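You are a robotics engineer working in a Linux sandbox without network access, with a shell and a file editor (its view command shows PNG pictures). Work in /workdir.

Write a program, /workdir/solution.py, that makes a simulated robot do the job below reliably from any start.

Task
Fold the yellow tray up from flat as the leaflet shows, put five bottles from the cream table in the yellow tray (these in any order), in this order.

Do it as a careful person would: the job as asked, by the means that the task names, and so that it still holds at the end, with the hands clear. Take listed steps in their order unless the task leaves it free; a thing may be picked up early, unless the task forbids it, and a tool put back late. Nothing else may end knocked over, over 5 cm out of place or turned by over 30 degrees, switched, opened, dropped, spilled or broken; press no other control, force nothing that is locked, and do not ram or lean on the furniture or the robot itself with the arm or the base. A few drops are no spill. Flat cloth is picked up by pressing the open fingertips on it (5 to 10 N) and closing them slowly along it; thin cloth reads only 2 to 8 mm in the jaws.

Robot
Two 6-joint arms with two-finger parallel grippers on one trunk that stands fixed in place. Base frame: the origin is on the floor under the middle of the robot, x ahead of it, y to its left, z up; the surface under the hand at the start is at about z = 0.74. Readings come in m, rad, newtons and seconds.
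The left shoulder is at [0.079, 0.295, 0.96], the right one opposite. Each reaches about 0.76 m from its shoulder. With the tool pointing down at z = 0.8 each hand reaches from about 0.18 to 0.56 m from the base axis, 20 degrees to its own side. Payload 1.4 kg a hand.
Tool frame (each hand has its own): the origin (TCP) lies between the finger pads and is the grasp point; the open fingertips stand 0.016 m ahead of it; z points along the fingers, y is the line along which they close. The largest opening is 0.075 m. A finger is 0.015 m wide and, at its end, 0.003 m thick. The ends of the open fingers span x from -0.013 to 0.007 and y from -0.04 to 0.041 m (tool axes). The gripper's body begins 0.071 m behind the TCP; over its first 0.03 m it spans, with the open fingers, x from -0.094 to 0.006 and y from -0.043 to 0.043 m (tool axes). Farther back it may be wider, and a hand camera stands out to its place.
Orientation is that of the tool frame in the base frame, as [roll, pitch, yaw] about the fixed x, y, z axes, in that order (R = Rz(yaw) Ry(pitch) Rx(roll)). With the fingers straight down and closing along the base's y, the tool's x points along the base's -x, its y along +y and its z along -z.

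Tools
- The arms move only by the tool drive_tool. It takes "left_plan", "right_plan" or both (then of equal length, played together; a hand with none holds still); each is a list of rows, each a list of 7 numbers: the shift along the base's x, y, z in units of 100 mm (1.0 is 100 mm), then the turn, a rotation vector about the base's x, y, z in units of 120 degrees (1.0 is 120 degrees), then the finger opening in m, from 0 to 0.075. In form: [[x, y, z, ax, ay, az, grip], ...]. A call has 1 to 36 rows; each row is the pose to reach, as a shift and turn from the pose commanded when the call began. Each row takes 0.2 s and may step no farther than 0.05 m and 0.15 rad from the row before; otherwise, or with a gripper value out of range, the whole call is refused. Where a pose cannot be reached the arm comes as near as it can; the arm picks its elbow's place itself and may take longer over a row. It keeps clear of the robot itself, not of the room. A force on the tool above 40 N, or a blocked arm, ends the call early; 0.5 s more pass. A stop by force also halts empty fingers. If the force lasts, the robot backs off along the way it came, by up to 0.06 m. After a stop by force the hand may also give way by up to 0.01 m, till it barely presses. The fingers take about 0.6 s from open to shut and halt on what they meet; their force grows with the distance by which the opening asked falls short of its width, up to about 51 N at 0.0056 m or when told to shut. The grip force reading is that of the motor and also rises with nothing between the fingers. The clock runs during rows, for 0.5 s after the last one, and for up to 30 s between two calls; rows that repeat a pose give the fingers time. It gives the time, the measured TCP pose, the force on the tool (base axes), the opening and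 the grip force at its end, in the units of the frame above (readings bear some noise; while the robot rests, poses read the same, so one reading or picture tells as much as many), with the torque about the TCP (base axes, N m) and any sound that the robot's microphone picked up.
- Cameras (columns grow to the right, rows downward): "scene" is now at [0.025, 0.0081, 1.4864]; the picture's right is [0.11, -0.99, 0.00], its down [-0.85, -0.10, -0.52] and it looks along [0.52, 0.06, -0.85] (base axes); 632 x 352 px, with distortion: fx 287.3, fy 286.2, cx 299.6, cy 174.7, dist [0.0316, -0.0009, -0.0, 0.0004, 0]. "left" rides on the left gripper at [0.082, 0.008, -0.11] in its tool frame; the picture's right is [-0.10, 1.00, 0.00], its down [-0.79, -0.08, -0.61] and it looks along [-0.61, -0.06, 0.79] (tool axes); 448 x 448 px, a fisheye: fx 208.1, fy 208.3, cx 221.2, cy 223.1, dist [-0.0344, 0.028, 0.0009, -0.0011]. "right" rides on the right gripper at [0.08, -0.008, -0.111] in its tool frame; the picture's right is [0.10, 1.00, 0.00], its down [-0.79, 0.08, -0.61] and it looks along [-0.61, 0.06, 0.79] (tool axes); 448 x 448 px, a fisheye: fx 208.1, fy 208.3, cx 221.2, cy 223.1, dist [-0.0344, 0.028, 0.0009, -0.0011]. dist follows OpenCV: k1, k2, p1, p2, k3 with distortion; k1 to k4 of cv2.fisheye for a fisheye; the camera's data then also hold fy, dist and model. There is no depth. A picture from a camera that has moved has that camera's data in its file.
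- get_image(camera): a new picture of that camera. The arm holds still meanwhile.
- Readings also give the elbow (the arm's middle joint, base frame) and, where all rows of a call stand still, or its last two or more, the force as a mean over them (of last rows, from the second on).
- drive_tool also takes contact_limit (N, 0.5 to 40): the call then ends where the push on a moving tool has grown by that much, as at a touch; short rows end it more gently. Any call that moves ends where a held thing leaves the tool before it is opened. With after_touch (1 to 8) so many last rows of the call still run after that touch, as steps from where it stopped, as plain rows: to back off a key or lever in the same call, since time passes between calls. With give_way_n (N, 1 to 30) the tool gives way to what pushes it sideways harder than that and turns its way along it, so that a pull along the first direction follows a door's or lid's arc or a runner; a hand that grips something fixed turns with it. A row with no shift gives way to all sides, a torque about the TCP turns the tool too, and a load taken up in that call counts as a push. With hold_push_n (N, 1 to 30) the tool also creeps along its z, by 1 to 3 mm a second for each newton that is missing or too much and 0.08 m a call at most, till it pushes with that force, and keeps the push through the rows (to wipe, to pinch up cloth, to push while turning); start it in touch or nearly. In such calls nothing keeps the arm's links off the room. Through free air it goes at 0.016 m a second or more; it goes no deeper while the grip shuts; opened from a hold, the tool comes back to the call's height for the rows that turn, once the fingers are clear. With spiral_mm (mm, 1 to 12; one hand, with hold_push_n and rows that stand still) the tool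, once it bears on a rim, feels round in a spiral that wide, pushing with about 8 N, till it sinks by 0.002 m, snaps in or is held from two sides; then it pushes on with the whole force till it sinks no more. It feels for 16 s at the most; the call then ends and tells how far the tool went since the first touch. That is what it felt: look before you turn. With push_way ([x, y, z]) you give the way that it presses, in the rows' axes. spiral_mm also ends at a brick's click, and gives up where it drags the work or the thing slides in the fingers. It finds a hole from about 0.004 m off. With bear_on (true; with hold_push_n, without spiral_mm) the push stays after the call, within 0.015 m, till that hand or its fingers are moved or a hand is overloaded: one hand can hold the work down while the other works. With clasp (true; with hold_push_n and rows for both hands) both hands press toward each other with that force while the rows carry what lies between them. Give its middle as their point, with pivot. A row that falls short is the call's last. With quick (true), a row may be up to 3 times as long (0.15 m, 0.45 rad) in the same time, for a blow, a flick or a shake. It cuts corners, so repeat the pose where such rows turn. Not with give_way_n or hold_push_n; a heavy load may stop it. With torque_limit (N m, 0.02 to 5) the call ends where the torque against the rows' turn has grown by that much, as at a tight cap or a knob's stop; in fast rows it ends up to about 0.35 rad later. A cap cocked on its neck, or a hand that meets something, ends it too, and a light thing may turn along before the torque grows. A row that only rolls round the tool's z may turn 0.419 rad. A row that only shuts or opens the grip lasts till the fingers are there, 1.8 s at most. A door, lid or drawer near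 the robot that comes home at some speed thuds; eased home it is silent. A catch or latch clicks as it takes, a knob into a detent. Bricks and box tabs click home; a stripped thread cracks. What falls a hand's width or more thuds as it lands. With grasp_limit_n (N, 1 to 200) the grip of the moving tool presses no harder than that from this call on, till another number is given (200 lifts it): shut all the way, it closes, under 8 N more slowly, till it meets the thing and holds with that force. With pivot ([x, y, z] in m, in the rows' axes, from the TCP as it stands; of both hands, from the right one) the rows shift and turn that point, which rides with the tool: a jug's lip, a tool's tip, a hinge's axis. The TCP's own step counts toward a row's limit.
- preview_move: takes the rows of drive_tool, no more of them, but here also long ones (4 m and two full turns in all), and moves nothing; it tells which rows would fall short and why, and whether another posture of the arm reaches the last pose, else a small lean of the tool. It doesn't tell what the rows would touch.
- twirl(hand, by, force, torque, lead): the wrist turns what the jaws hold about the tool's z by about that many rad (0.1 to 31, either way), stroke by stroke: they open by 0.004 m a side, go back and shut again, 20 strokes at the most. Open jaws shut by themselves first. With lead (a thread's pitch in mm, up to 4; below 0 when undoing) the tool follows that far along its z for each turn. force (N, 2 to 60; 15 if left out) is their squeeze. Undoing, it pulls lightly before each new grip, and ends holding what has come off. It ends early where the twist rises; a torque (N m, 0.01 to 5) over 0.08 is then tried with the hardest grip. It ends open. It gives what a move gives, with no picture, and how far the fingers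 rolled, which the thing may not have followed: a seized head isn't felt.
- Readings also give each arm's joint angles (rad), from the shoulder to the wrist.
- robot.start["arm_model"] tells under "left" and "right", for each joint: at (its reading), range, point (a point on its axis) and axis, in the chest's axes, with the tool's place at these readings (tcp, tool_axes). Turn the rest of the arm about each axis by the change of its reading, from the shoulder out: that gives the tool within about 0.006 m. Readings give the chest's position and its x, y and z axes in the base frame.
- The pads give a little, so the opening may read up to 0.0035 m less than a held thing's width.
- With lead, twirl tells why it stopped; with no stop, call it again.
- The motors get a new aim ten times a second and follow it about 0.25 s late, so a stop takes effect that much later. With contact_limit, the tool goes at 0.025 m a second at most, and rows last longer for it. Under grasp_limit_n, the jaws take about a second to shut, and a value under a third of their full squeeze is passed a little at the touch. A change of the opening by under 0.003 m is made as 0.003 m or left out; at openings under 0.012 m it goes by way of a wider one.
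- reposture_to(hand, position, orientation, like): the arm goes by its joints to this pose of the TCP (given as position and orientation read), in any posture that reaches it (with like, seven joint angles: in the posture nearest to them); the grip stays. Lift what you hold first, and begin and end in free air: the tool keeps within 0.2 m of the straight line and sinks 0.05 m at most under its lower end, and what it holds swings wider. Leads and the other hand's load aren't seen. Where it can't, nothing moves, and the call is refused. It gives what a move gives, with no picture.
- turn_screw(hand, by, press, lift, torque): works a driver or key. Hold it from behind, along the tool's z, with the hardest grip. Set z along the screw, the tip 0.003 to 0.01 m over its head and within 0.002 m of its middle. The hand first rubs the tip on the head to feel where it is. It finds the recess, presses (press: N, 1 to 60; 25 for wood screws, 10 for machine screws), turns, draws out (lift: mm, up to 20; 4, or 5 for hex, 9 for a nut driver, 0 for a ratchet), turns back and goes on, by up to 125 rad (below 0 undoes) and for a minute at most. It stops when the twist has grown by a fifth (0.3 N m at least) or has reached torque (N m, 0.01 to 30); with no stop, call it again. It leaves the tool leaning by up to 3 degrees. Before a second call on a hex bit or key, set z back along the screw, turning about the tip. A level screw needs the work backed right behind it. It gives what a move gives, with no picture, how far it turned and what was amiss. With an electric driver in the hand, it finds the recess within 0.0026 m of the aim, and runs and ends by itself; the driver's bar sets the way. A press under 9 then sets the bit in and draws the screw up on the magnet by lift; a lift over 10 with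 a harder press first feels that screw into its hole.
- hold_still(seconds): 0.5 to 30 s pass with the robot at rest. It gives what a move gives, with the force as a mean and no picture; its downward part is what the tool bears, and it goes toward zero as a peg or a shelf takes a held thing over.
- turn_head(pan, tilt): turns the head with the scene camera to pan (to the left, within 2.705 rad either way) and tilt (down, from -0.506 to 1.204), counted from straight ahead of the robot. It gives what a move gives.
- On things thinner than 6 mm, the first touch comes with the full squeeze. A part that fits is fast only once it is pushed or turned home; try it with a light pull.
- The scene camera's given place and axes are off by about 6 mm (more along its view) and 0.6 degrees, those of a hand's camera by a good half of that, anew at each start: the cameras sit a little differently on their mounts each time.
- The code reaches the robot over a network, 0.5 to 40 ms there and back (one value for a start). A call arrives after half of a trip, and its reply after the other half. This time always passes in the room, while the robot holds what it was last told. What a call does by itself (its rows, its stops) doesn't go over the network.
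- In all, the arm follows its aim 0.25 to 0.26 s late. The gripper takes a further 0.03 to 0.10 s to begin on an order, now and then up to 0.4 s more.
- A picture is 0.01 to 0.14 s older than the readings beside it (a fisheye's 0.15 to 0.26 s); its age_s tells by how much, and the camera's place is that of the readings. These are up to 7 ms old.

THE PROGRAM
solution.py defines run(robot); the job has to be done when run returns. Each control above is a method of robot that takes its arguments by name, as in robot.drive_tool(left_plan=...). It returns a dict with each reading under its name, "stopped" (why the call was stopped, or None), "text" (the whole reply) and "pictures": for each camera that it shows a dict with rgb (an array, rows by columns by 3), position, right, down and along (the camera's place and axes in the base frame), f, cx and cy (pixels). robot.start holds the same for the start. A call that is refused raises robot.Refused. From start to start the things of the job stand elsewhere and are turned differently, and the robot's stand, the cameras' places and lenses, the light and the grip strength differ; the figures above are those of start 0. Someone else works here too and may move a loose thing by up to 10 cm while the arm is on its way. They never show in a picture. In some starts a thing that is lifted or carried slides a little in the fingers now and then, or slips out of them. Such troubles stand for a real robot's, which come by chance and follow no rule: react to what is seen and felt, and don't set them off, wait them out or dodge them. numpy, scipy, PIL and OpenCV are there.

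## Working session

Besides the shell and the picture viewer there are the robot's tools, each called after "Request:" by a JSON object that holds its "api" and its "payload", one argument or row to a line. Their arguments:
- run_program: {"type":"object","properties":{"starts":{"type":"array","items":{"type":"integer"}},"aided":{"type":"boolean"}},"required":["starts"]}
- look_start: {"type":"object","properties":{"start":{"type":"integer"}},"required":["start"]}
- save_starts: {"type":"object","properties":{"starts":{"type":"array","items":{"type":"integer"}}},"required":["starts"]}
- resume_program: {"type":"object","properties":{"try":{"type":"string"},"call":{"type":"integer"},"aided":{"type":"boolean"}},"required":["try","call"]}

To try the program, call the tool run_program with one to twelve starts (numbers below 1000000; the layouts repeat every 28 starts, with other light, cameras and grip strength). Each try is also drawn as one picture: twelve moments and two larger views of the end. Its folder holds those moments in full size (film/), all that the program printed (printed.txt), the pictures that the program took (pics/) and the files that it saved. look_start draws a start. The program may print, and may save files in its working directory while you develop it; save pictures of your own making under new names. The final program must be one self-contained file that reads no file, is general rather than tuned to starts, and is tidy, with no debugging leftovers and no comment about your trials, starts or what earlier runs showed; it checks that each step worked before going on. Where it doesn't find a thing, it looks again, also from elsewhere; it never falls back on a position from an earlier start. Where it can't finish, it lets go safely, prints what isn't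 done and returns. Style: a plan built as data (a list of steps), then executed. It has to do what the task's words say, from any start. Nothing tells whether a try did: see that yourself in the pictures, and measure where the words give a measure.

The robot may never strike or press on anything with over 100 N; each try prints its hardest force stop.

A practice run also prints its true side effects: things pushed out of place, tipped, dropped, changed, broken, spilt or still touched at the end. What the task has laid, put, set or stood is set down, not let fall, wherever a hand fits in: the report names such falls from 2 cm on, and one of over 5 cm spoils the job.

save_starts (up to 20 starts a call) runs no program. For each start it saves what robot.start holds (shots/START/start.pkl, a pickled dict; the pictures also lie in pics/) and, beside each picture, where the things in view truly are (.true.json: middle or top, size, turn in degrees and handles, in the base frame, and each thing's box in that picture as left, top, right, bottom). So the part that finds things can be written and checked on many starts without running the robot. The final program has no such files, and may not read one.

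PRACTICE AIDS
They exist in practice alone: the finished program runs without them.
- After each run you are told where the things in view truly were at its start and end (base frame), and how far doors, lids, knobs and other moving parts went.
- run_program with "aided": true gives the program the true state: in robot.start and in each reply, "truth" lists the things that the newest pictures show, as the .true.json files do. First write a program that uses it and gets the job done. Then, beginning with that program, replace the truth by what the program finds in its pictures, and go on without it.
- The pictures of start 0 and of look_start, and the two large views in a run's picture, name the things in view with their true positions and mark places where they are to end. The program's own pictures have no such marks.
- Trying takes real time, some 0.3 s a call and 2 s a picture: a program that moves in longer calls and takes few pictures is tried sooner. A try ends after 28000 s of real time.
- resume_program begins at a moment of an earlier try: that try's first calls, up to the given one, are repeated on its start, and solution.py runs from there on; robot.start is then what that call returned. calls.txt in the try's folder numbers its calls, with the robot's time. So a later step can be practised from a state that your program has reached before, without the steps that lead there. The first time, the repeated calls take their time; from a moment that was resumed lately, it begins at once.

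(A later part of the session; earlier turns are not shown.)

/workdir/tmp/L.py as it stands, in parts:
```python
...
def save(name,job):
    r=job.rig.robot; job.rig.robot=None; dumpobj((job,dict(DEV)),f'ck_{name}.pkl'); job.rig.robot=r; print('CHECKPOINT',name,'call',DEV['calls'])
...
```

```bash
cd /workdir; cat src/i_job.py src/k_plan.py
```

```text
# ---------------------------------------------------------------- looking and getting about

TABLE = .74
HOME = {side: Way([.29, y, 1.01], aimed(0, 25), OPEN) for side, y in zip(SIDES, (.26, -.26))}
ALOFT = {side: Way([.30, y, 1.16], aimed(0, 40), OPEN) for side, y in zip(SIDES, (.29, -.29))}


class Hands:
    """What is known of the tray and the room, and moves made with that knowledge."""

    def __init__(self, robot):
        self.rig = Rig(robot)
        self.arms = self.rig.arms
        self.rng = np.random.default_rng(1)
        self.tray, self.room, self.surveyed = Tray([.45, .1, TABLE], 0), None, False
        self.unsure = set()         # creases that were bent since they were last seen
        self.locked = set()         # creases that a latched end holds
        self.loaded = []            # the bottles in the tray, in its frame

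    def bottles(self):
        return self.room.bottles + [Bottle(self.tray.at(bottle.foot)) for bottle in self.loaded]

    def free(self, side, spheres):
        """The least gap between an arm, in each of some postures, and everything else."""
        gaps = [self.room.gaps(spheres), spheres[..., 2] - TABLE - BULK - (0 if self.surveyed else HEIGHT),
                self.tray.distances(spheres).min(-1) - BULK]
        gaps += [bottle.distance(spheres) - BULK for bottle in self.bottles()]
        return np.minimum(np.min(gaps, (0, -1)), apart(spheres, self.arms[OTHER[side]].spheres()) - .02)

    def travel(self, side, way):
        """Take a hand through free air to a waypoint in the base frame, round whatever is in the way."""
        arm = self.arms[side]
        chain = arm.chain
        end, room = chain.ik(way.tcp - arm.error, way.R)
        if room < -.05:
            raise Trouble(f'the {side} hand cannot reach that far')

        def raised(q, shift):
            p, R = chain.fk(q)[:2]
            return np.clip(chain.ik(p + shift, R)[0], chain.range[:, 0] + .06, chain.range[:, 1] - .06)

        def route(vias):
            knots = A([arm.goal, *vias, end])
            along = np.r_[0, np.cumsum(np.linalg.norm(np.diff(knots, axis=0) * [1.3, 1.3, 1.3, 1, 1, .7], axis=1) + 1e-6)]
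            count = math.ceil(along[-1] / .1) + 2
            share = np.arange(1, count + 1) / count
            eased = (share - .1 * np.sin(2 * np.pi * share)) * along[-1]
            path = np.stack([np.interp(eased, along, joint) for joint in knots.T], 1)
            grips = arm.grip + (way.grip - arm.grip) * np.clip(2 * share - .5, 0, 1)
            gaps = self.free(side, chain.spheres(np.r_[[arm.goal], path], np.r_[arm.grip, grips]))
            wanted = np.minimum(.02, np.minimum(gaps[0] + .03 * eased, gaps[-1] + .03 * (along[-1] - eased)))
            return (gaps[1:] - wanted).min() - .001 * along[-1], path, grips

        middle, home = (arm.goal + end) / 2, chain.ik(HOME[side].tcp, HOME[side].R)[0]
        plans = [[]] + [[raised(arm.goal, UP * a), raised(middle, UP * b), raised(end, UP * c)] for a, b, c in (
            (0, .05, 0), (.04, .08, .04), (.08, .12, .08), (.13, .16, .13))] + [[raised(arm.goal, UP * .06), home, raised(end, UP * .06)]]
        plans += [[raised(q, self.rng.normal(0, .04, 3) + UP * .07) for q in (arm.goal, middle, end)] for _ in range(40)]
        routes = []
        for vias in plans:
            routes.append(route(vias))
            if routes[-1][0] > -.005:
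                break
        _, path, grips = max(routes, key=lambda r: r[0])
        if max(r[0] for r in routes) < -.02:
            raise Trouble(f'no free way for the {side} hand')
        self.rig.drive(side, path, grips, np.zeros((len(path), 6)), np.zeros((len(path), 3)))

    def rest(self, side, ahead=()):
        """Take an idle hand home, or aloft if the other arm is in the way, now or in some postures ahead."""
        arm, others = self.arms[side], A([self.arms[OTHER[side]].spheres(), *ahead])
        way = max(HOME[side], ALOFT[side], key=lambda way: min(apart(arm.spheres_at(way), others).min(), .05))
        if np.linalg.norm(arm.aim().p - way.p) > .025 or arm.grip < OPEN:
            self.travel(side, way)

    def go_home(self):
        for side in SIDES * 2:
            self.rest(side)

    def go(self, side, ways, step=.012, **options):
        """Follow waypoints given in the tray frame."""
        bends = {hinge: angle for way in ways for hinge, angle in way.shape.items() if hinge not in self.locked}
        self.unsure.update(bends)
        self.rig.move(side, [way.but(-self.arms[side].error) for way in self.tray.place(ways)], step, **options)
        self.tray.angles.update(bends)

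    def push(self, side, ways, limit):
        """Follow waypoints one by one against a load, each time adding the force that was felt at the last."""
        load = NO_FORCE
        for way in ways:
            self.go(side, [way.but(force=load)], .006)
            load = self.arms[side].felt(way.tool) @ self.tray.T
            if np.linalg.norm(load) > limit:
                raise Trouble(f'the {side} hand met too much resistance')

    def where(self, side, tool=TIP):
        return self.tray.local(self.arms[side].point(tool) + self.arms[side].error)

    def picture(self, name):
        """A picture for seeing the tray in, with the bottles masked."""
        camera = self.rig.picture(name)
        for bottle in self.bottles():
            camera.hide(bottle.foot + np.outer([.015, .035, .058], bottle.axis), np.full(3, .023))
        return camera

    def fit(self, cameras, hinges=()):
        """Fit the tray and some of its creases to the pictures, and tell whether they agree."""
        tray, hinges = self.tray.folded({}), [hinge for hinge in HINGES if hinge in hinges]
        if hinges:
            track(tray, cameras, hinges)
            tray = tray.folded(self.tray.angles)
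        for hinge in reversed(hinges):
            if hinge[0] == 'outer':
                guess(tray, cameras, hinge)
        for hinge in hinges:
            if hinge[0] in ('wall', 'ear'):
                guess(tray, cameras, hinge)
        loose = [hinge for hinge in hinges if hinge[0] == 'wall' or (hinge[0] in ('ear', 'outer') and tray.angles[hinge] <= TURNED_IN)]
        expected, agreed = track(tray, cameras, loose).sum(0)
        if agreed < max(20, expected / (3 if self.loaded else 2)):
            return False
        self.tray = tray
        self.unsure -= set(hinges)
        return True

    def look(self, side, hinges=(), tool=TIP):
        """Learn from a hand's camera where the hand truly is beside the tray, and with the scene camera how some creases stand."""
        arm, camera = self.arms[side], self.picture(side)
        if not self.fit([camera, self.picture('scene')] if hinges else [camera], hinges):
            raise Trouble(f'the {side} camera does not show the tray as expected')
        place, axes = arm.mounted()
        arm.error = camera.p + camera.R @ axes.T @ (tool - place) - arm.point(tool)

    def land(self, side, way):
        """Bring a fingertip down onto the table by sight."""
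        arm, height = self.arms[side], 1
        self.go(side, [way.but(UP * .008)], .02)
        for _ in range(6):
            self.look(side, tool=way.tool)
            miss, last, height = way.p - self.where(side, way.tool), height, arm.point(way.tool)[2]
            if miss[2] > -.0003 or (miss[2] > -.002 and last - height < .0007):
                return
            astray = np.hypot(*miss[:2]) > .003 and miss[2] < -.004
            miss[2] = miss[2] + .004 if astray else max(miss[2] - .001, -.005)
            self.rig.move(side, [arm.aim(way.tool).but(self.tray.T @ miss, rows=2)], .004)

    def viewpoints(self, side, count):
        """Unlike postures from which a hand's camera sees much of the blank."""
        arm, rng, n = self.arms[side], self.rng, 1500
        tips = self.tray.centre + rng.uniform([-.25, -.25, .095], [.04, .25, .13], (n, 3))
        bearing = np.degrees(np.arctan2(*(tips - arm.chain.points[0]).T[1::-1]))
        R = A([aimed(b + rng.uniform(-50, 50), rng.uniform(0, 35), rng.uniform(-90, 90)) for b in bearing])
        q, room = arm.chain.ik(tips - R @ TIP, R)
        q, R, tips = (column[room > .15] for column in (q, R, tips))
        place, axes = arm.mounted()
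        corners = np.concatenate(self.tray.outlines())
        rays = unit((corners - (tips + R @ (place - TIP))[:, None]) @ R @ axes)
        seen = ((rays[..., 2] > .62) & (rays[..., 1] < .05)).sum(1) * (self.free(side, arm.chain.spheres(q, OPEN)) > .012)
        q, chosen = q[seen >= min(.6 * seen.max(), np.sort(seen)[-30:][0]) + 1e-9], [arm.goal]
        for _ in range(count):
            chosen.append(q[np.argmax(np.linalg.norm((q[:, None] - chosen) * [2, 2, 2, 1, 1, .6], axis=2).min(1))])
        p, R = arm.chain.fk(sorted(chosen[1:], key=lambda q: q[5]))[:2]
        return [Way(tcp + axes @ TIP, axes, OPEN) for tcp, axes in zip(p, R)]

    def calibrate(self):
        blank, views = self.tray, {}
        for side, arm in self.arms.items():
            self.rig.picture(side)
            for way in self.viewpoints(side, 6):
                with contextlib.suppress(Trouble):
                    self.travel(side, way)
                camera, seen = self.rig.picture(side), self.tray.folded({})
                (expected, agreed), = track(seen, [camera], radii=(30, 22, 16, 12, 8, 6, 4, 3, 3, 3))
                if agreed > max(40, .7 * expected):
                    views.setdefault(arm, []).append((camera, seen))
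                    self.tray = calibrate(views, blank)
            if len(views.get(arm, ())) < 4:
                raise Trouble(f'the {side} camera did not make out the blank')
            self.travel(side, HOME[side])
        for arm in views:
            arm.doubt = A([.003] * 3 + [.012] * 3)

    def margins(self, choice, tray, others=(), shortlist=200, firm=(), loose=None):
        """The least room to the arm's limits, the room, the other arm's spheres and the bottles, for the settings that could be best."""
        chain = self.arms[choice.side].chain
        q, room = chain.ik(tray.at(choice.p), tray.T @ choice.R)
        bound, margins = np.minimum(np.minimum(room.min(1) / 10, choice.own), ENOUGH), np.full(len(room), -1.)
        hopes = worth(bound) - choice.costs
        order = np.argsort(-hopes)[:shortlist]
        for listed in np.array_split(order, math.ceil(len(order) / 20)):
            if (worth(margins) - choice.costs).max() >= hopes[listed[0]]:
                break
            spheres = chain.spheres(q[listed], choice.grip[listed])
            gaps = [self.room.gaps(spheres).min(-1), self.room.bottle_gaps(spheres, BULK, firm, loose)]
            margins[listed] = np.minimum(bound[listed], np.min(gaps + [apart(spheres, other) - self.rig.berth for other in others], (0, 2)))
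        return margins

    def best(self, choice, tray, margins):
        index, chain = np.argmax(worth(margins) - choice.costs), self.arms[choice.side].chain
        q = chain.ik(tray.at(choice.p[index]), tray.T @ choice.R[index])[0]
        return Work(choice, index, margins[index], chain.spheres(q, choice.grip[index]))

    def choose(self, choice, others=(), **options):
        return self.best(choice, self.tray, self.margins(choice, self.tray, others, **options))

    def leeway(self, tray, firm):
        """How far the tray keeps from the room and the bottles, and where its floor is pressed on from the table's edge."""
        floor, rim = tray.at([(v, e * u, 0) for v, u in ((-HALF_WIDTH, .075), (-.04, HALF_LENGTH)) for e in (1, -1)]), tray.rim()
        return min(self.room.gaps(rim, .004).min(), floor[:, 0].min() - self.room.near - .005, self.room.bottle_gaps(rim, .01, firm) - .002)

    def placing(self, tray, hold, choices, firm=()):
        """Where a hand with this hold should slide the tray for the work ahead: stations on the way, hold and works."""
        room, start, merit, best = self.room, self.leeway(tray, firm), -1, ([tray], None, [])
        places = [Tray([x, y, TABLE], yaw, tray.angles) for x in np.arange(max(room.near + .08, .34), .58, .02)
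                  for y in np.arange(room.right + .2, min(room.left - .2, .3), .035) for yaw in range(-42, 43, 12)]
        efforts = [.01 * np.linalg.norm(place.centre - tray.centre) + 2e-5 * abs(place.yaw - tray.yaw) + .001 for place in places]
        holding = self.margins(hold, tray, firm=firm)
        least = sum((choice.costs + np.maximum(ENOUGH - choice.own, 0)).min() for choice in choices)
        for cost, place in sorted([(0, tray), *zip(efforts, places)], key=lambda pair: pair[0]):
            if holding.max() - least - cost <= merit + .0015:
                break
            margin, works = min(holding.max(), self.leeway(place, firm) + .002), []
            for choice in choices:
                if worth(margin) - cost <= merit:
                    break
                works.append(self.best(choice, place, self.margins(choice, place, shortlist=6, firm=firm)))
                margin, cost = min(margin, works[-1].margin), cost + works[-1].cost
            if worth(margin) - cost > merit:
                stations = [Tray(tray.centre + (place.centre - tray.centre) * f, tray.yaw + (place.yaw - tray.yaw) * f, tray.angles)
                            for f in np.linspace(0, 1, 6)]
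                margins = np.min([holding, *(self.margins(hold, station, firm=firm) for station in stations[1::2])], 0)
                grip = self.best(hold, tray, np.minimum(margins, margin))
                if grip.merit - cost > merit and min(self.leeway(station, firm) for station in stations) >= min(start, 0) - .002:
                    merit, best = grip.merit - cost, (stations, grip, works)
        return best


# ---------------------------------------------------------------- the plan

WALLS, ENDS = {1: 'far', -1: 'near'}, {1: 'left', -1: 'right'}
PLAN = [
    ('survey the table', Job.survey, ()),
    ('crease the near wall', Job.crease_near_wall, ()),
    ('crease the far wall', Job.crease_far_wall, ()),
    ('stand the far wall up', Job.stand_far_wall, ()),
    *((f'turn in the {WALLS[s]} {ENDS[e]} ear', Job.turn_ear_in, (s, e)) for e in (1, -1) for s in (1, -1)),
    *((f'lift the {ENDS[e]} flap', Job.lift_flap, (e,)) for e in (-1, 1)),
    ('roll the left end in and latch it', Job.close_end, (1,)),
    ('press the left end level', Job.level_end, (1,)),
    ('roll the right end in and latch it', Job.close_end, (-1,)),
    ('press the right end level', Job.level_end, (-1,)),
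    *((f'put bottle {count} in the tray', Job.load, (count,)) for count in range(1, BOTTLES + 1)),
    ('take the hands clear and check the result', Job.check, ()),
]
TRIES = 4           # of each step


def run(robot):
    """Go through the plan. After a mishap, take stock and go through it again; steps that are done are passed over."""
    job, mishaps = Job(robot), [0] * len(PLAN)
    while max(mishaps) < TRIES:
        index = 0
        try:
            if job.surveyed:
                job.recover()
            for index, (_, step, arguments) in enumerate(PLAN):
                step(job, *arguments)
            return
        except (Trouble, robot.Refused) as trouble:
            print(f'{PLAN[index][0]}: {trouble}')
            mishaps[index] += 1
    with contextlib.suppress(Trouble, robot.Refused):
        job.let_go()
    print('Not done:', '; '.join(name for name, *_ in PLAN[index:]))
```

```bash
cd /workdir; cat ctx.sh; ./ctx.sh 095_start79 28 60 230
```

```text
#!/bin/bash
# ctx.sh RUNPREFIX FROMCALL TOCALL
f=$(ls -d /workdir/runs/$1* | head -1)/out.txt; awk -v a=$2 -v b=$3 '{ if (match($0,/^ *(go|fit|>|note:) [0-9]+/)) { split($0,w," "); c=w[2]+0 } if (c>=a && c<=b) print }' $f | cut -c1-${4:-170}
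  fit 36 OK [[132, 127], [180, 173], [180, 164]] moved [1.2 2.2] 0.0  | 
  bottles [[0.49, -0.1], [0.47, 0.46], [0.69, 0.02], [0.65, 0.47], [0.54, 0.49]]
CHECKPOINT 0 call 36
## 1 crease the near wall t=92.9
  place (0.56 0.24 -27) -> (0.45 0.16 18) margin 1
  place (0.45 0.16 18) -> (0.45 0.16 18) margin 8
  place (0.45 0.16 18) -> (0.45 0.16 -18) margin 8
 > 36 left carry {'hold': [42.656, 15.0, 0.068], 'goal': [-0.171, 0.03, 0.0, 0.025], 'heading': 0.0} m8 [0.467 0.462] 
   go 39 lag [-1.3  0.2 -0.6] f [ 0.1 -0.1  0.4] w 0.069 
   go 40 lag [-1.3  0.2 -0.6] f [ 0.1 -0.2  0.4] w 0.0372 
   go 41 lag [-0.4 -1.4 -3.7] f [-0.4  0.1  1.5] w 0.0372 
   go 42 lag [-1.5 -2.5 -1.4] f [-0.1  0.1 -0.7] w 0.0372 
   go 43 lag [-0.4 -2.3 -1. ] f [-0.4  0.1  1.5] w 0.0519 
 > 43 left carry {'hold': [42.355, 15.0, 0.068], 'goal': [-0.061, -0.274, 0.0, 0.068], 'heading': 0.0} m8 [0.545 0.49 ] 
   go 46 lag [-0.9  1.1  0.2] f [-0.  -0.2  0.4] w 0.0666 
   go 47 lag [-0.9  0.4 -1.3] f [-0.1 -0.2  0.6] w 0.0372 
   note: 48 ['stopped in row 6 (left hand): the held thing left the tool; the commanded pose is now the measured one']
!! TROUBLE 1 call 48 the left arm was stopped: stopped in row 6 (left hand): the held thing left the tool; the commanded pose is now the measured one |  | 
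  fit 53 OK [[137, 133], [180, 155], [180, 155]] moved [1.2 1.3] -0.0  | 
  bottles [[0.49, -0.1], [0.43, 0.34], [0.69, 0.02], [0.65, 0.47], [0.57, 0.48, 'L']]
## 1 crease the near wall t=150.4
 > 53 left carry {'hold': [36.941, 50.0, 0.068], 'goal': [0.1, -0.417, 0.0, 0.095], 'heading': 0.0} m8 [0.653 0.469] 
   go 58 lag [-0.4  0.2  0.7] f [ 0.7  0.5 -0.7] w 0.0687 
   go 59 lag [-1.5  0.9 -0.4] f [-0.1 -0.3  0.2] w 0.0371 
```

```bash
cd /workdir; ./ctx.sh 095_start79 60 100 200; ls runs/095_start79 runs/095_start79/pics | head -80; sed -n 44,56p runs/095_start79/calls.txt | cut -c1-250
```

```text
   go 61 lag [-5.7  1.4 -9.1] f [-0.5  0.3  1.8] w 0.0371 
   go 62 lag [-1.3 -1.7  2.2] f [ 1.1 -0.  -2.9] w 0.0371 
   go 63 lag [-0.8 -0.8 -5.6] f [-0.9  0.3  0.9] w 0.0518 
 > 65 right pin {'v': -0.04, 'u': -0.14, 'tilt': 10, 'lean': 25} m8
  fit 67 OK [[163, 145]] moved [-3.6 -1.6] -0.0  | 
   go 68 lag [-1.1 -3.3 -1.9] f [  0.1   0.9 -14.7] w 0.0 
  fit 73 OK [[141, 135], [180, 160], [180, 155]] moved [ 0.9 -3.9] 0.1  | 
  bottles [[0.49, -0.1], [0.45, -0.17], [0.43, 0.34], [0.69, 0.02], [0.57, 0.48, 'L']]
!! TROUBLE 1 call 73 the left hand had no room to flick |  | 
  fit 76 OK [[141, 134], [180, 159], [180, 156]] moved [-0.1 -0.1] -0.0  | 
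  bottles [[0.49, -0.1], [0.45, -0.17], [0.43, 0.34], [0.69, 0.02], [0.57, 0.48, 'L']]
## 1 crease the near wall t=219.8
 > 76 right pin {'v': -0.04, 'u': -0.14, 'tilt': 10, 'lean': 25} m8
  fit 78 OK [[158, 148]] moved [-1.7 -1.1] -0.2  | 
   go 79 lag [-1.7 -2.2 -1. ] f [  0.1   0.1 -13.5] w 0.0 
  fit 84 OK [[141, 133], [180, 159], [180, 155]] moved [ 1.  -1.3] 0.3  | 
  bottles [[0.49, -0.1], [0.45, -0.17], [0.43, 0.34], [0.69, 0.02], [0.58, 0.48, 'L']]
!! TROUBLE 1 call 84 the left hand had no room to flick |  | 
  fit 87 OK [[141, 133], [180, 160], [180, 155]] moved [ 0.1 -0.1] -0.0  | 
  bottles [[0.49, -0.1], [0.45, -0.17], [0.43, 0.34], [0.69, 0.02], [0.57, 0.48, 'L']]
## 1 crease the near wall t=248.7
 > 87 right pin {'v': -0.04, 'u': -0.14, 'tilt': 10, 'lean': 25} m8
  fit 89 OK [[157, 149]] moved [-2.8 -0.3] -0.1  | 
   go 90 lag [-2.4 -2.  -1. ] f [  0.2  -0.5 -12.8] w 0.0 
  fit 95 OK [[143, 135], [180, 159], [180, 154]] moved [ 1.3 -2.3] 0.2  | 
  bottles [[0.49, -0.1], [0.45, -0.17], [0.43, 0.34], [0.69, 0.02], [0.57, 0.47, 'L']]
!! TROUBLE 1 call 95 the left hand had no room to flick |  | 
GAVE UP
cpu 80 s
runs/095_start79:
calls.txt
ck_0.pkl
film
film.png
out.txt
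pics
printed.txt
solution.py
x_036.pkl
x_053.pkl
x_067.pkl
x_073.pkl
x_076.pkl
x_078.pkl
x_084.pkl
x_087.pkl
x_089.pkl
x_095.pkl

runs/095_start79/pics:
000_left.json
000_left.png
000_right.json
000_right.png
000_scene.json
000_scene.png
001_scene.json
001_scene.png
005_scene.json
005_scene.png
006_left.json
006_left.png
009_left.json
009_left.png
012_left.json
012_left.png
015_left.json
015_left.png
017_left.json
017_left.png
020_left.json
020_left.png
022_left.json
022_left.png
025_right.json
025_right.png
028_right.json
028_right.png
031_right.json
031_right.png
034_right.json
034_right.png
037_right.json
037_right.png
040_right.json
040_right.png
043_right.json
043_right.png
046_scene.json
046_scene.png
047_scene.json
047_scene.png
048_left.json
048_left.png
049_right.json
049_right.png
052_left.json
052_left.png
061_left.json
061_left.png
068_scene.json
068_scene.png
069_left.json
069_left.png
070_right.json
070_right.png
075_left.json
075_left.png
089_right.json
44 137.5 s drive_tool
45 137.6 s get_image
46 139.8 s drive_tool
47 141.9 s drive_tool
48 144.0 s drive_tool
49 144.8 s reposture_to
50 150.4 s drive_tool
51 150.4 s get_image
52 150.6 s get_image
53 150.7 s get_image
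54 157.9 s reposture_to
55 160.7 s drive_tool
56 166.4 s drive_tool
```

```bash
cd /workdir; ./ctx.sh 095_start53 300 375 200
```

```text
  fit 305 OK [[111, 99], [109, 100], [135, 128]] moved [ 9.6 -2.1] -1.0  | 
  bottles [[0.52, -0.16], [0.5, 0.51], [0.67, 0.48], [0.6, -0.14], [0.66, 0.4]]
 > 305 right press_ridge {'tilt': 20, 'roll': 90} m8
  fit 307 OK [[78, 62]] moved [-3.1 -3.2] -0.0  | 
   go 308 lag [-0.5  0.3 -0. ] f [-0.1 -0.1  0. ] w 0.0 
   go 309 lag [ 1.5 -0.7  1.8] f [-0.2  0.1 -0.7] w 0.0 t-=91 i-=88
   go 310 lag [ 0.5 -2.7 -2.3] f [-0.6  0.2  0.4] w 0.0 
CHECKPOINT 13 call 310
## 14 put bottle 1 in the tray t=789.8
 > 310 left carry {'hold': [14.494, 15.0, 0.068], 'goal': [-0.027, 0.064, 0.003, 0.068], 'heading': 0.0} m7 [0.502 0.51 ] 
   go 314 lag [ 0.5  0.3 -0.1] f [-0.3 -0.1  0.5] w 0.069 
   go 315 lag [-1.2 -1.  -4.9] f [-0.6 -0.2  2.4] w 0.0375 
   go 316 lag [-3.1  1.6 -4.6] f [ 0.3 -0.2  0.6] w 0.0375 
  fit 317 OK [[134, 114]] moved [-2.   4.4] 0.5  | 
   go 318 lag [-1.6 -0.3 -0.4] f [ 0.1  0.1 -1.7] w 0.0375 
   go 319 lag [-1.6  2.3 -2.8] f [-0.1 -0.3  1.3] w 0.0522 
CHECKPOINT 14 call 319
## 15 put bottle 2 in the tray t=818.8
 > 319 right carry {'hold': [16.856, 42.0, 0.068], 'goal': [-0.027, -0.064, 0.003, 0.068], 'heading': -20} m8 [ 0.595 -0.144] 
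   go 323 lag [-0.6  2.3 -1. ] f [ 0.1 -0.3  0. ] w 0.0681 
   go 324 lag [-1.9  1.8 -2.8] f [-0.9 -0.6  1.3] w 0.0375 
   go 325 lag [-5.8 -0.9 -6.5] f [ 0.5 -0.2  0.5] w 0.0375 
  fit 326 OK [[106, 91]] moved [-0.5 -0.7] -0.1  | 
   go 327 lag [-4.5  1.2  1.2] f [ 1.1 -0.1 -2.8] w 0.0375 
   go 328 lag [-2.7 -1.2 -5.8] f [ 0.1 -0.   0.1] w 0.0522 
CHECKPOINT 15 call 328
## 16 put bottle 3 in the tray t=843.1
 > 328 left carry {'hold': [10.367, 42.0, 0.068], 'goal': [0.027, 0.064, 0.003, 0.068], 'heading': 0.0} m2 [0.659 0.402] 
   go 332 lag [1.7 0.7 3. ] f [ 0.4  0.  -0.8] w 0.069 
   go 333 lag [ 0.4 -0.1 -1.9] f [-1.1 -0.2  1.1] w 0.0372 
   go 334 lag [-4.5 -1.4 -8.8] f [-0.6  0.3  1.8] w 0.0372 
  fit 335 OK [[129, 61]] moved [1.3 5.8] 0.0  | 
   go 336 lag [-1.2  0.6 -2.1] f [-0.8  0.  -0.8] w 0.0372 
   go 337 lag [-1.9  1.2 -3.3] f [-1.6  0.1  2.4] w 0.0519 
CHECKPOINT 16 call 337
## 17 put bottle 4 in the tray t=871.1
 > 337 left carry {'hold': [16.986, 42.0, 0.068], 'goal': [0.027, -0.064, 0.003, 0.095], 'heading': 0.0} m2 [0.666 0.477] 
   go 340 lag [0.1 1.7 2.1] f [ 1.   0.2 -1.3] w 0.0684 
   go 341 lag [-1.7  0.8 -4. ] f [-1.1 -0.6  1.5] w 0.0372 
   go 342 lag [ -6.8   1.4 -10.4] f [-0.9  0.4  2.7] w 0.0372 
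  fit 343 OK [[99, 78]] moved [-0.8 -5.4] 0.4  | 
   go 344 lag [-3.4  0.7 -3.2] f [ 0.2  0.  -1.8] w 0.0372 
   go 345 lag [-2.8  1.  -5.4] f [-0.4  0.   0.9] w 0.0519 
CHECKPOINT 17 call 345
## 18 put bottle 5 in the tray t=894.9
 > 345 right carry {'hold': [-43.115, 50.0, 0.068], 'goal': [-0.019, -0.232, 0.0, 0.025], 'heading': 0.0} m8 [ 0.518 -0.163] 
   go 349 lag [0.2 2.5 1. ] f [ 0.4 -0.5 -0.8] w 0.0672 
   go 350 lag [-0.6  0.8 -1.3] f [-0.2 -0.2  0.1] w 0.0375 
   go 351 lag [-4.7 -2.3 -5.5] f [ 0.1 -0.1  1. ] w 0.0375 
   go 352 lag [-2.6  1.  -0.5] f [ 1.2 -0.1 -3. ] w 0.0375 
   go 353 lag [-1.8  0.5  0.1] f [ 0.7 -0.1 -0.3] w 0.0522 
 > 353 left carry {'hold': [-48.197, 30.0, 0.068], 'goal': [0.0, 0.0, 0.003, 0.095], 'heading': -20} m-1 [ 0.434 -0.121] 
   go 357 lag [ 0.7 -0.   0.4] f [ 0.5 -0.5 -1.2] w 0.0681 
   go 358 lag [-0.1  0.3 -2.1] f [-0.1  0.1  0.1] w 0.0372 
   note: 359 ['stopped in row 7 (left hand): the held thing left the tool; the commanded pose is now the measured one']
!! TROUBLE 18 call 359 the left arm was stopped: stopped in row 7 (left hand): the held thing left the tool; the commanded pose is now the measured one | w+=90 e++=90 e+-=90 w-=90 e-+=90 e--=90 o+=90 
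  fit 364 OK [[95, 69], [109, 91], [135, 97]] moved [6.4 2.5] -0.8  | 
  bottles [[0.45, -0.14, 'L'], [0.47, 0.18], [0.5, 0.04], [0.45, 0.05]]
  loaded [[-27.0, 65.0], [28.0, -63.0], [-29.0, -65.0], [27.0, 64.0]]
## 18 put bottle 5 in the tray t=941.2
!! TROUBLE 18 call 364 no way was found to move a bottle | w+=90 e++=90 e+-=90 w-=90 e-+=90 e--=90 o+=90 t+=90 i+=90 o-=90 t-=90 i-=90 | w+=89 w-=89 e++=90 e-+=90 o+=89 t+=91 i+=88 e+-=90 e--=90 o-=89
  fit 367 OK [[95, 69], [109, 91], [135, 97]] moved [0.5 0.3] -0.1  | 
  bottles [[0.45, -0.14, 'L'], [0.47, 0.18], [0.45, 0.05], [0.5, 0.04]]
  loaded [[-27.0, 65.0], [-29.0, -65.0], [28.0, -63.0], [27.0, 64.0]]
## 18 put bottle 5 in the tray t=941.2
!! TROUBLE 18 call 367 no way was found to move a bottle | w+=90 e++=90 e+-=90 w-=90 e-+=90 e--=90 o+=90 t+=90 i+=90 o-=90 t-=90 i-=90 | w+=89 w-=89 e++=90 e-+=90 o+=89 t+=91 i+=88 e+-=90 e--=90 o-=89
  fit 370 OK [[95, 69], [109, 90], [135, 97]] moved [0. 0.] 0.1  | 
  bottles [[0.47, 0.18], [0.45, -0.14, 'L'], [0.45, 0.05], [0.5, 0.04]]
  loaded [[-27.0, 65.0], [-29.0, -65.0], [27.0, -63.0], [27.0, 64.0]]
## 18 put bottle 5 in the tray t=941.2
!! TROUBLE 18 call 370 no way was found to move a bottle | w+=90 e++=90 e+-=90 w-=90 e-+=90 e--=90 o+=90 t+=90 i+=90 o-=90 t-=90 i-=90 | w+=89 w-=89 e++=90 e-+=90 o+=89 t+=91 i+=88 e+-=90 e--=90 o-=89
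GAVE UP
cpu 133 s
```

```bash
cd /workdir; grep -H -B2 "TROUBLE.*held thing left" runs/0[6-9]*/out.txt | grep -v note | cut -c1-150 | tail -30; echo; grep -c "carry {" runs/09*/out.txt | tr '\n' ' ' | sed 's/runs\///g; s/\/out.txt//g'; cat runs/095_start79/printed.txt | tail -20
```

```text
runs/084_start23/out.txt-   go 150 lag [-1.1 -1.2 -1.3] f [0.1 0.2 0.9] w 0.0372 
runs/084_start23/out.txt:!! TROUBLE 2 call 151 the left arm was stopped: stopped in row 8 (left hand): the held thing left the tool; the commanded pos
--
runs/084_start23/out.txt-   go 179 lag [-0.4 -2.6 -2.6] f [ 0.2  0.4 -0.4] w 0.0516 
runs/084_start23/out.txt:!! TROUBLE 2 call 179 the right arm was stopped: stopped in row 6 (right hand): the held thing left the tool; the commanded p
--
runs/095_start53/out.txt-   go 358 lag [-0.1  0.3 -2.1] f [-0.1  0.1  0.1] w 0.0372 
runs/095_start53/out.txt:!! TROUBLE 18 call 359 the left arm was stopped: stopped in row 7 (left hand): the held thing left the tool; the commanded po
--
runs/095_start79/out.txt-   go 47 lag [-0.9  0.4 -1.3] f [-0.1 -0.2  0.6] w 0.0372 
runs/095_start79/out.txt:!! TROUBLE 1 call 48 the left arm was stopped: stopped in row 6 (left hand): the held thing left the tool; the commanded pose

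090_start20:0 091_start24:7 091_start27:0 091_start28:1 091_start29:9 091_start30:2 091_start31:4 091_start32:11 091_start33:9 091_start34:3 091_start35:8 091_start47:10 091_start54:4 092_start20:11 092_start23:7 092_start31:9 092_start36:9 092_start37:9 092_start38:5 092_start39:7 093_start23:0 094_start40:5 094_start41:4 094_start42:8 094_start43:5 094_start44:11 094_start45:8 094_start51:12 094_start55:9 094_start56:7 094_start58:8 094_start62:2 094_start82:9 095_start46:5 095_start49:5 095_start50:8 095_start52:6 095_start53:9 095_start57:7 095_start59:8 095_start60:8 095_start69:6 095_start75:5 095_start79:3 095_start90:6 
```

```bash
cd /workdir; cat src/g_room.py; ls runs/095_start79/pics | tail -32 | grep png | tr '\n' ' '; ls runs/095_start53/pics | grep png | tail -14 | tr '\n' ' '
```

```text
# ---------------------------------------------------------------- the bottles

BOTTLES, RADIUS, CAP, HEIGHT = 5, .019, .015, .076
# Marks on and round a bottle: height, sideways offset, radius, and the three hues there as against the table's.
STRIPES = ((.006, -.36, .06, -.3), (.016, -.18, -.08, -.17), (.025, -.09, -.4, -.33), (.035, .72, .06, -.28),
           (.042, .5, .54, -.15), (.052, .09, .66, 0))
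MARKS = A([(h, w, RADIUS, *hues) for h, *hues in STRIPES for w in (-.014, 0, .014)]
          + [(HEIGHT, w, 0, -.06, -.14, .1) for w in (-.008, 0, .008)]
          + [(h, w, 0, 0, 0, 0) for h in (.005, .028, .048) for w in (-.024, .024)]
          + [(-.007, w, RADIUS, 0, 0, 0) for w in (-.008, .008)])


class Bottle:
    def __init__(self, foot, axis=UP):
        self.foot, self.axis = A(foot, float), A(axis, float)

    @property
    def middle(self):
        return self.foot + self.axis * HEIGHT / 2

    @property
    def standing(self):
        return self.axis[2] > .5

    def seen_from(self, tray):
        return Bottle(tray.local(self.foot), self.axis @ tray.T)

    def distance(self, points):
        offset = points - self.foot
        along = offset @ self.axis
        out = np.sqrt(abs(dot(offset, offset) - along ** 2)) - np.interp(along, [.06, .07], [RADIUS, CAP])
        return np.hypot(np.maximum(out, 0), np.maximum(np.maximum(along - HEIGHT, -along), 0))


def likeness(cameras, tray, feet, axes):
    """How well the pictures correlate with a bottle at each of these places; near and clear views count most."""
    total, weights = 0, .02
    for camera in cameras:
        side = unit(np.cross(axes, camera.p - feet))
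        height, offset, radius = MARKS.T[:3, :, None]
        points = (feet[:, None] + axes[:, None] * height + side[:, None] * offset
                  + np.cross(side, axes)[:, None] * np.sqrt(np.maximum(radius ** 2 - offset ** 2, 0)))
        pixels, line = camera.project(points), feet + axes * .025 - camera.p
        distance = np.linalg.norm(line, axis=1)
        covered = cast(tray.frames(), camera.p, unit(line)) < distance - RADIUS
        shown = (1 - sample(camera.hidden, pixels, 1, 0))[..., None] + 1e-9
        seen, model = (shown * (hues - (shown * hues).sum(1, keepdims=True) / shown.sum(1, keepdims=True))
                       for hues in (np.stack([sample(hue, pixels) for hue in camera.hues], -1), MARKS[:, 3:]))
        weight = shown.mean((1, 2)) ** 4 * ~covered * np.minimum(.3 / distance, 2) ** 3
        total = total + weight * (seen * model).sum((1, 2)) / np.sqrt(((seen ** 2).sum((1, 2)) + .1) * ((model ** 2).sum((1, 2)) + .1))
        weights = weights + weight
    return total / weights


def refine(bottle, cameras, tray, spans=(.012, .003)):
    """Move a bottle to where it fits the pictures best, and tell how well."""
    for span in spans:
        shifts = A(list(itertools.product(*[np.linspace(-span, span, 9)] * 2, [0] if bottle.standing else span * A([-900, -450, 0, 450, 900]))))
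        axes = Rotation.from_rotvec(np.radians(shifts[:, 2:]) * UP).apply(bottle.axis)
        middles = bottle.middle + shifts * [1, 1, 0]
        scores = likeness(cameras, tray, middles - axes * HEIGHT / 2, axes)
        weight = np.maximum(scores - scores.max() + .04, 0)
        bottle.axis = unit(weight @ axes)
        bottle.foot = weight @ middles / weight.sum() - bottle.axis * HEIGHT / 2
    return scores.max()


# ---------------------------------------------------------------- the room

LEAN = .35              # how far the leaflet leans back at the least, for its height
FINGERS = 2 * len(FINGER)
BACK = np.r_[np.tile(.016 - FINGER[:, 2], 2), np.full(len(RADII) - FINGERS, .1)]    # how far behind the fingertips
BULK = RADII + np.interp(BACK, [0, .03, .1], [0, .002, .008])


class Room:
    """The table's edges, the leaflet and the bottles, as the cameras show them."""

    def __init__(self, tray):
        """Until it is surveyed, the room is taken to be as tight as the blank allows."""
        x, y, self.z = tray.centre
        self.near, self.left, self.right, self.bottles = x - .1, max(y + .34, .39), y - .34, []
        self.leaflet = np.eye(2), A([x + .14, y - .3, 0]), A([x + .4, y + .3, self.z + .28])

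    def gaps(self, spheres, radii=BULK):
        """From each sphere to the robot's stand, its arms' pedestals, the wall, the counter and the leaflet."""
        axes, low, high = self.leaflet
        turned = np.concatenate([spheres[..., :2] @ axes - [LEAN, 0] * np.maximum(spheres[..., 2:] - self.z, 0), spheres[..., 2:]], -1)
        mirrored = np.where([0, 1, 0], abs(spheres), spheres)
        return np.min([box_distance(spheres, [-1, -1, 0], [.158, 1, .865]), self.left + .01 - spheres[..., 1],
                       box_distance(mirrored, [.079, .295, 0], [.079, .295, .96]) - .06,
                       box_distance(spheres, [self.near + .02, -2, 0], [2, self.right - .03, self.z + .13]),
                       box_distance(turned, low, high)], 0) - radii

    def bottle_gaps(self, spheres, radii, firm, loose=None):
        """From each set of spheres to the nearest bottle. Loose ones can be set aside, so they count as a near miss at worst."""
        loose = [bottle for bottle in self.bottles if bottle not in firm] if loose is None else loose
        return np.min([np.ones(spheres.shape[:-2]), *(np.maximum((bottle.distance(spheres) - radii).min(-1), least)
                                                     for bottles, least in ((firm, -1), (loose, .005)) for bottle in bottles)], 0)

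    def find_edges(self, cameras, tray):
        grid = Map(tray.centre[:2] - [.35, .6], tray.centre[:2] + [.2, .6], self.z, .004)
        lights, (x, y, _) = [], tray.centre
        for camera in cameras:
            pixels = camera.project(grid.points)
            useless = (sample(camera.arms, pixels, 1, 0) > 0) | (grown(sample(camera.card, pixels) > .5, 2) > 0)
            lights.append(np.where(useless, np.nan, np.log(sample(camera.light, pixels) + 10)))
        self.near = self.edge(lights[0][::-1, abs(grid.y - y) < .3], grid.x[::-1], x - .08)
        band = (grid.x > self.near + .01) & (grid.x < self.near + .25)
        self.left = self.edge(lights[1][band].T, grid.y, y + .25)
        self.right = self.edge(lights[0][band].T[::-1], grid.y[::-1], y - .25)

    @staticmethod
    def edge(light, places, begin):
        """The first place from begin on where most of a band of the table turns dark."""
        drop = np.ma.masked_invalid(light[:-4] - light[4:])
        drop = np.ma.median(drop, axis=1).filled(0) * (drop.count(axis=1) >= 5)
        for i in range(np.argmin(abs(places - begin)), len(drop) - 4):
            if drop[i] > .12:
                return places[i + 2 + np.argmax(drop[i:i + 4])]
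        raise Trouble('an edge of the table was not found')

    def find_leaflet(self, camera, tray):
        """The leaflet's foot is the strongest straight line a little short of its yellow drawings."""
        grid = Map([tray.centre[0] + .1, self.right], [tray.centre[0] + .55, self.left + .1], self.z, .004)
        drawn = (sample(camera.card, camera.project(grid.points)) > .3) & (grown(grid.draw(tray.outlines()), 4) == 0)
        for bottle in self.bottles:
            drawn &= bottle.distance(camera.p + (grid.points - camera.p) * (1 - .05 / (camera.p[2] - self.z))) > .02
        points = grid.points[cv2.morphologyEx(drawn.astype(np.uint8), cv2.MORPH_OPEN, np.ones((3, 3), np.uint8)) > 0]
        if len(points) < 200:
            raise Trouble('the leaflet was not found')
        lines = []
        for yaw in range(-36, 37, 2):
            axes = about(UP, yaw)
            local = points @ axes
            front = np.percentile(local[:, 0], 1)
            strip = Map([front - .1, -.13], [front - .004, .13], self.z, .003)
            places = (strip.points + Y * local[local[:, 0] < front + .1, 1].mean()) @ axes.T
            pixels = camera.project(places)
            light = np.log(sample(camera.light, pixels) + 10)
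            profile = np.stack([light, 3 * sample(camera.yellow, pixels) / np.exp(light)])
            usable = (grown(sample(camera.card, pixels) > .2, 2) + sample(camera.hidden, pixels, 1, 0) == 0) & (tray.distances(places).min(-1) > .012)
            step = abs(np.median((profile[:, 2:] - profile[:, :-2]) * (usable[2:] & usable[:-2]), axis=2)).sum(0)
            lines.append((step.max(), strip.x[1 + np.argmax(step)], axes))
        _, front, axes = max(lines, key=lambda line: line[0])
        eye, local = camera.p @ axes, points @ axes
        upright = eye + (local - eye) * ((front + .03 - eye[0]) / (local[:, 0] - eye[0]))[:, None]
        low, high = np.percentile(upright[:, 1], [1, 99])
        self.leaflet = axes[:2, :2], A([front - .008, low - .025, 0]), A([front + .15, high + .04, self.z + .28])

    def find_bottles(self, cameras, tray):
        """Look for bottles, standing or lying, wherever something red shows."""
        grid = Map([self.near, self.right], [self.near + .6, self.left], self.z, .005)
        reds = [sample(camera.hues[0], camera.project(grid.points + .032 * UP), np.nan) for camera in cameras]
        places = grid.points[grown(np.any([red > np.nanmedian(red) + .35 for red in reds], 0), 4) > 0]
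        self.bottles = []
        if not len(places):
            return
        poses = [(places, UP)] + [(places[::3] + UP * RADIUS - axis * HEIGHT / 2, axis)
                                  for axis in (swing(X, heading, Y) for heading in range(0, 360, 20))]
        feet, axes = np.concatenate([p for p, _ in poses]), np.concatenate([np.broadcast_to(a, p.shape) for p, a in poses])
        possible = np.all([tray.distances(feet + axes * h).min(-1) > .01 for h in (.02, .04, .06)], 0)
        scores = likeness(cameras, tray, feet, axes) * possible - .15 * (axes[:, 2] < .5)
        while scores.max() > (.45 if len(self.bottles) < BOTTLES else .65):
            bottle = Bottle(feet[np.argmax(scores)], axes[np.argmax(scores)])
            refine(bottle, cameras, tray, (.005,))
            self.bottles.append(bottle)
            scores[np.min([bottle.distance(feet + axes * h) for h in (.015, .03, .06)], 0) < .014] = 0
095_left.png 096_right.png 097_scene.png 098_left.png 099_right.png 102_right.png 106_scene.png 107_left.png 108_right.png 109_scene.png 110_left.png 111_right.png 113_right.png 118_scene.png 119_left.png 120_right.png 369_left.png 373_left.png 377_left.png 382_right.png 391_left.png 397_scene.png 398_left.png 399_right.png 400_scene.png 401_left.png 402_right.png 403_scene.png 404_left.png 405_right.png 
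```

```bash
cd /workdir; cat dev/u.py | head -70; ./ctx.sh 084_start23 146 182 170
```

```text
import sys,pickle,json,glob,os
exec(open('/workdir/tmp/L.py').read())
def lay(n):
    st=pickle.load(open(f'/workdir/shots/{n}/start.pkl','rb')); th={}
    for f in glob.glob(f'/workdir/shots/{n}/pics/*.true.json'):
        d=json.load(open(f)); d=d if isinstance(d,list) else d['things']
        for t in d: th[(t['name'],tuple(np.round(t['centre'],2)) if t['name']=='bottle' else 0)]=t
    t=th['yellow tray',0]; tray=Tray([*t['centre'][:2],.74],t['yaw']%180-90)
    return st,tray,A([t['centre'] for k,t in th.items() if k[0]=='bottle']),th
def tile(ims,cols,sc=1):
    while len(ims)%cols: ims.append(ims[0]*0)
    im=np.vstack([np.hstack(ims[i:i+cols]) for i in range(0,len(ims),cols)]); cv2.imwrite('/workdir/tmp/m.png',cv2.resize(im,None,fx=sc,fy=sc,interpolation=cv2.INTER_AREA))
def topview(cam,room,tray,b=()):
    m=Map([.15,tray.centre[1]-.47],[.9,tray.centre[1]+.47],.74,.003); px=cam.project(m.points).astype(np.float32)
    im=cv2.remap(cam.rgb,px[...,0],px[...,1],cv2.INTER_LINEAR)[:,:,::-1].copy(); f=lambda p:tuple(int(v) for v in ((A(p[:2])-m.low)/m.cell)[::-1])
    cv2.rectangle(im,f([room.near,room.right]),f([1,room.left]),(255,0,0),1)
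    R,lo,hi=room.leaflet; cv2.polylines(im,[A([f(R@A(p)) for p in((lo[0],lo[1]),(lo[0],hi[1]),(hi[0],hi[1]),(hi[0],lo[1]))])],True,(0,0,255),1)
    for p in b: cv2.circle(im,f(p),2,(255,0,255),-1)
    for o in room.bottles: cv2.circle(im,f(o.middle),7,(0,255,0) if o.standing else (0,0,255),1)
    return im[::-1,::-1].copy()
def get(f):
    d=loadobj(f); d['cams']=[fat(c) for c in d['cams']]; return d
def overlay(cam,tray,r=3,dots=True):
    im=cam.rgb[:,:,::-1].copy(); k=1; o=0
    if not cam.fisheye:
        x0,y0=np.clip(cam.project(tray.centre).astype(int)-100,0,[432,152]); im=cv2.resize(im[y0:y0+200,x0:x0+200],(448,448),interpolation=cv2.INTER_CUBIC); k=448/200; o=A([x0,y0])-.5+.5/k
    e=Edges(cam,tray.frames(),r)
    if dots:
        for p,f,off in zip(e.pixels,e.found,e.off): cv2.circle(im,tuple(((p-o)*k*16).astype(int).tolist()),16,(255,0,0) if f and abs(off)<1.5 else (0,0,255),-1,shift=4)
    return im
class Fake:
    def __init__(s,st): s.start=st
def runs(pat='*'): return sorted(glob.glob(f'/workdir/runs/{pat}'),key=lambda s:(int(os.path.basename(s).split('_')[0]),s))
  fit 146 OK [[136, 131], [124, 117], [171, 145]] moved [ 1.  -1.7] -0.1  | 
  bottles [[0.49, -0.1], [0.42, -0.07], [0.39, 0.33], [0.38, 0.03], [0.69, 0.02]]
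CHECKPOINT 1 call 146
## 2 crease the far wall t=478.6
  place (0.56 0.24 -26) -> (0.46 0.16 18) margin -0
 > 146 left carry {'goal': [-0.217, 0.17, 0.0, 0.025], 'azimuth': 30, 'tilt': 0.0, 'heading': 0.0} m8 [0.395 0.327] 
   go 149 lag [-0.3 -0.4 -0.4] f [0.  0.  0.1] w 0.0676 
   go 150 lag [-1.1 -1.2 -1.3] f [0.1 0.2 0.9] w 0.0372 
   note: 151 ['stopped in row 8 (left hand): the held thing left the tool; the commanded pose is now the measured one']
!! TROUBLE 2 call 151 the left arm was stopped: stopped in row 8 (left hand): the held thing left the tool; the commanded pose is now the measured one | w-=42 e-+=38 | w-
  fit 156 OK [[136, 130], [124, 118], [171, 145]] moved [-0.2  0.6] 0.0  | 
  bottles [[0.49, -0.09], [0.42, -0.07], [0.41, 0.39], [0.38, 0.03], [0.69, 0.02]]
## 2 crease the far wall t=514.1
  place (0.56 0.24 -26) -> (0.46 0.13 30) margin -2
 > 156 left carry {'goal': [-0.217, 0.17, 0.0, 0.025], 'azimuth': 40, 'tilt': 0.0, 'heading': 0.0} m8 [0.409 0.387] 
   go 159 lag [0.  0.7 0.6] f [-0.  -0.1  0.2] w 0.0668 
   go 160 lag [-0.6 -0.3 -3. ] f [-0.1  0.   1.7] w 0.0374 
   go 161 lag [ 0.3 -2.  -3. ] f [-0.1  0.2  1.1] w 0.0374 
   go 162 lag [-0.1 -1.2  1. ] f [-0.   0.3 -2. ] w 0.0374 
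   go 163 lag [ 0.1 -1.9 -2.4] f [-0.1  0.1  1.5] w 0.052 
 > 163 right carry {'goal': [0.127, -0.396, 0.0, 0.095], 'azimuth': 72, 'tilt': 0.0, 'heading': 45} m6 [0.376 0.032] 
   go 168 lag [-1.7 -0.3 -0.6] f [ 0.2 -0.1  1.8] w 0.0698 
   go 169 lag [-2.1 -1.5 -4.3] f [0.3 0.  2.5] w 0.0372 
   go 170 lag [-1.2 -1.4 -2.6] f [0.2 0.2 3.3] w 0.0372 
   go 171 lag [-0.4 -0.4 -2. ] f [-0.  -0.  -0.3] w 0.0372 
   go 172 lag [-1.1 -2.8 -4.7] f [0.2 0.4 2.2] w 0.052 
 > 172 right carry {'goal': [0.02, -0.404, 0.0, 0.025], 'azimuth': -38, 'tilt': 15, 'heading': -45} m8 [ 0.494 -0.095] 
   go 175 lag [-0.5  0.6  0.3] f [ 0.  -0.1 -0. ] w 0.0672 
   go 176 lag [-0.4  0.8 -1.8] f [-0.2 -0.3  1.3] w 0.0372 
   note: 177 ['stopped in row 6 (right hand): the held thing left the tool; the commanded pose is now the measured one']
   go 179 lag [-0.4 -2.6 -2.6] f [ 0.2  0.4 -0.4] w 0.0516 
!! TROUBLE 2 call 179 the right arm was stopped: stopped in row 6 (right hand): the held thing left the tool; the commanded pose is now the measured one | w-=42 e-+=38 | 
```

```bash
cd /workdir; python3 - <<'E'
from PIL import Image
ims=[Image.open(f'runs/095_start79/pics/{n}.png').convert('RGB') for n in ('061_left','069_left','068_scene')]+[Image.open(f'runs/095_start53/pics/{n}.png').convert('RGB') for n in ('391_left','399_right','397_scene')]
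W=Image.new('RGB',(448*2+632,448*2))
for i,im in enumerate(ims): W.paste(im,((i%3)*448,(i//3)*448))
W.save('tmp/m.png')
E
```

```text
(no output)
```

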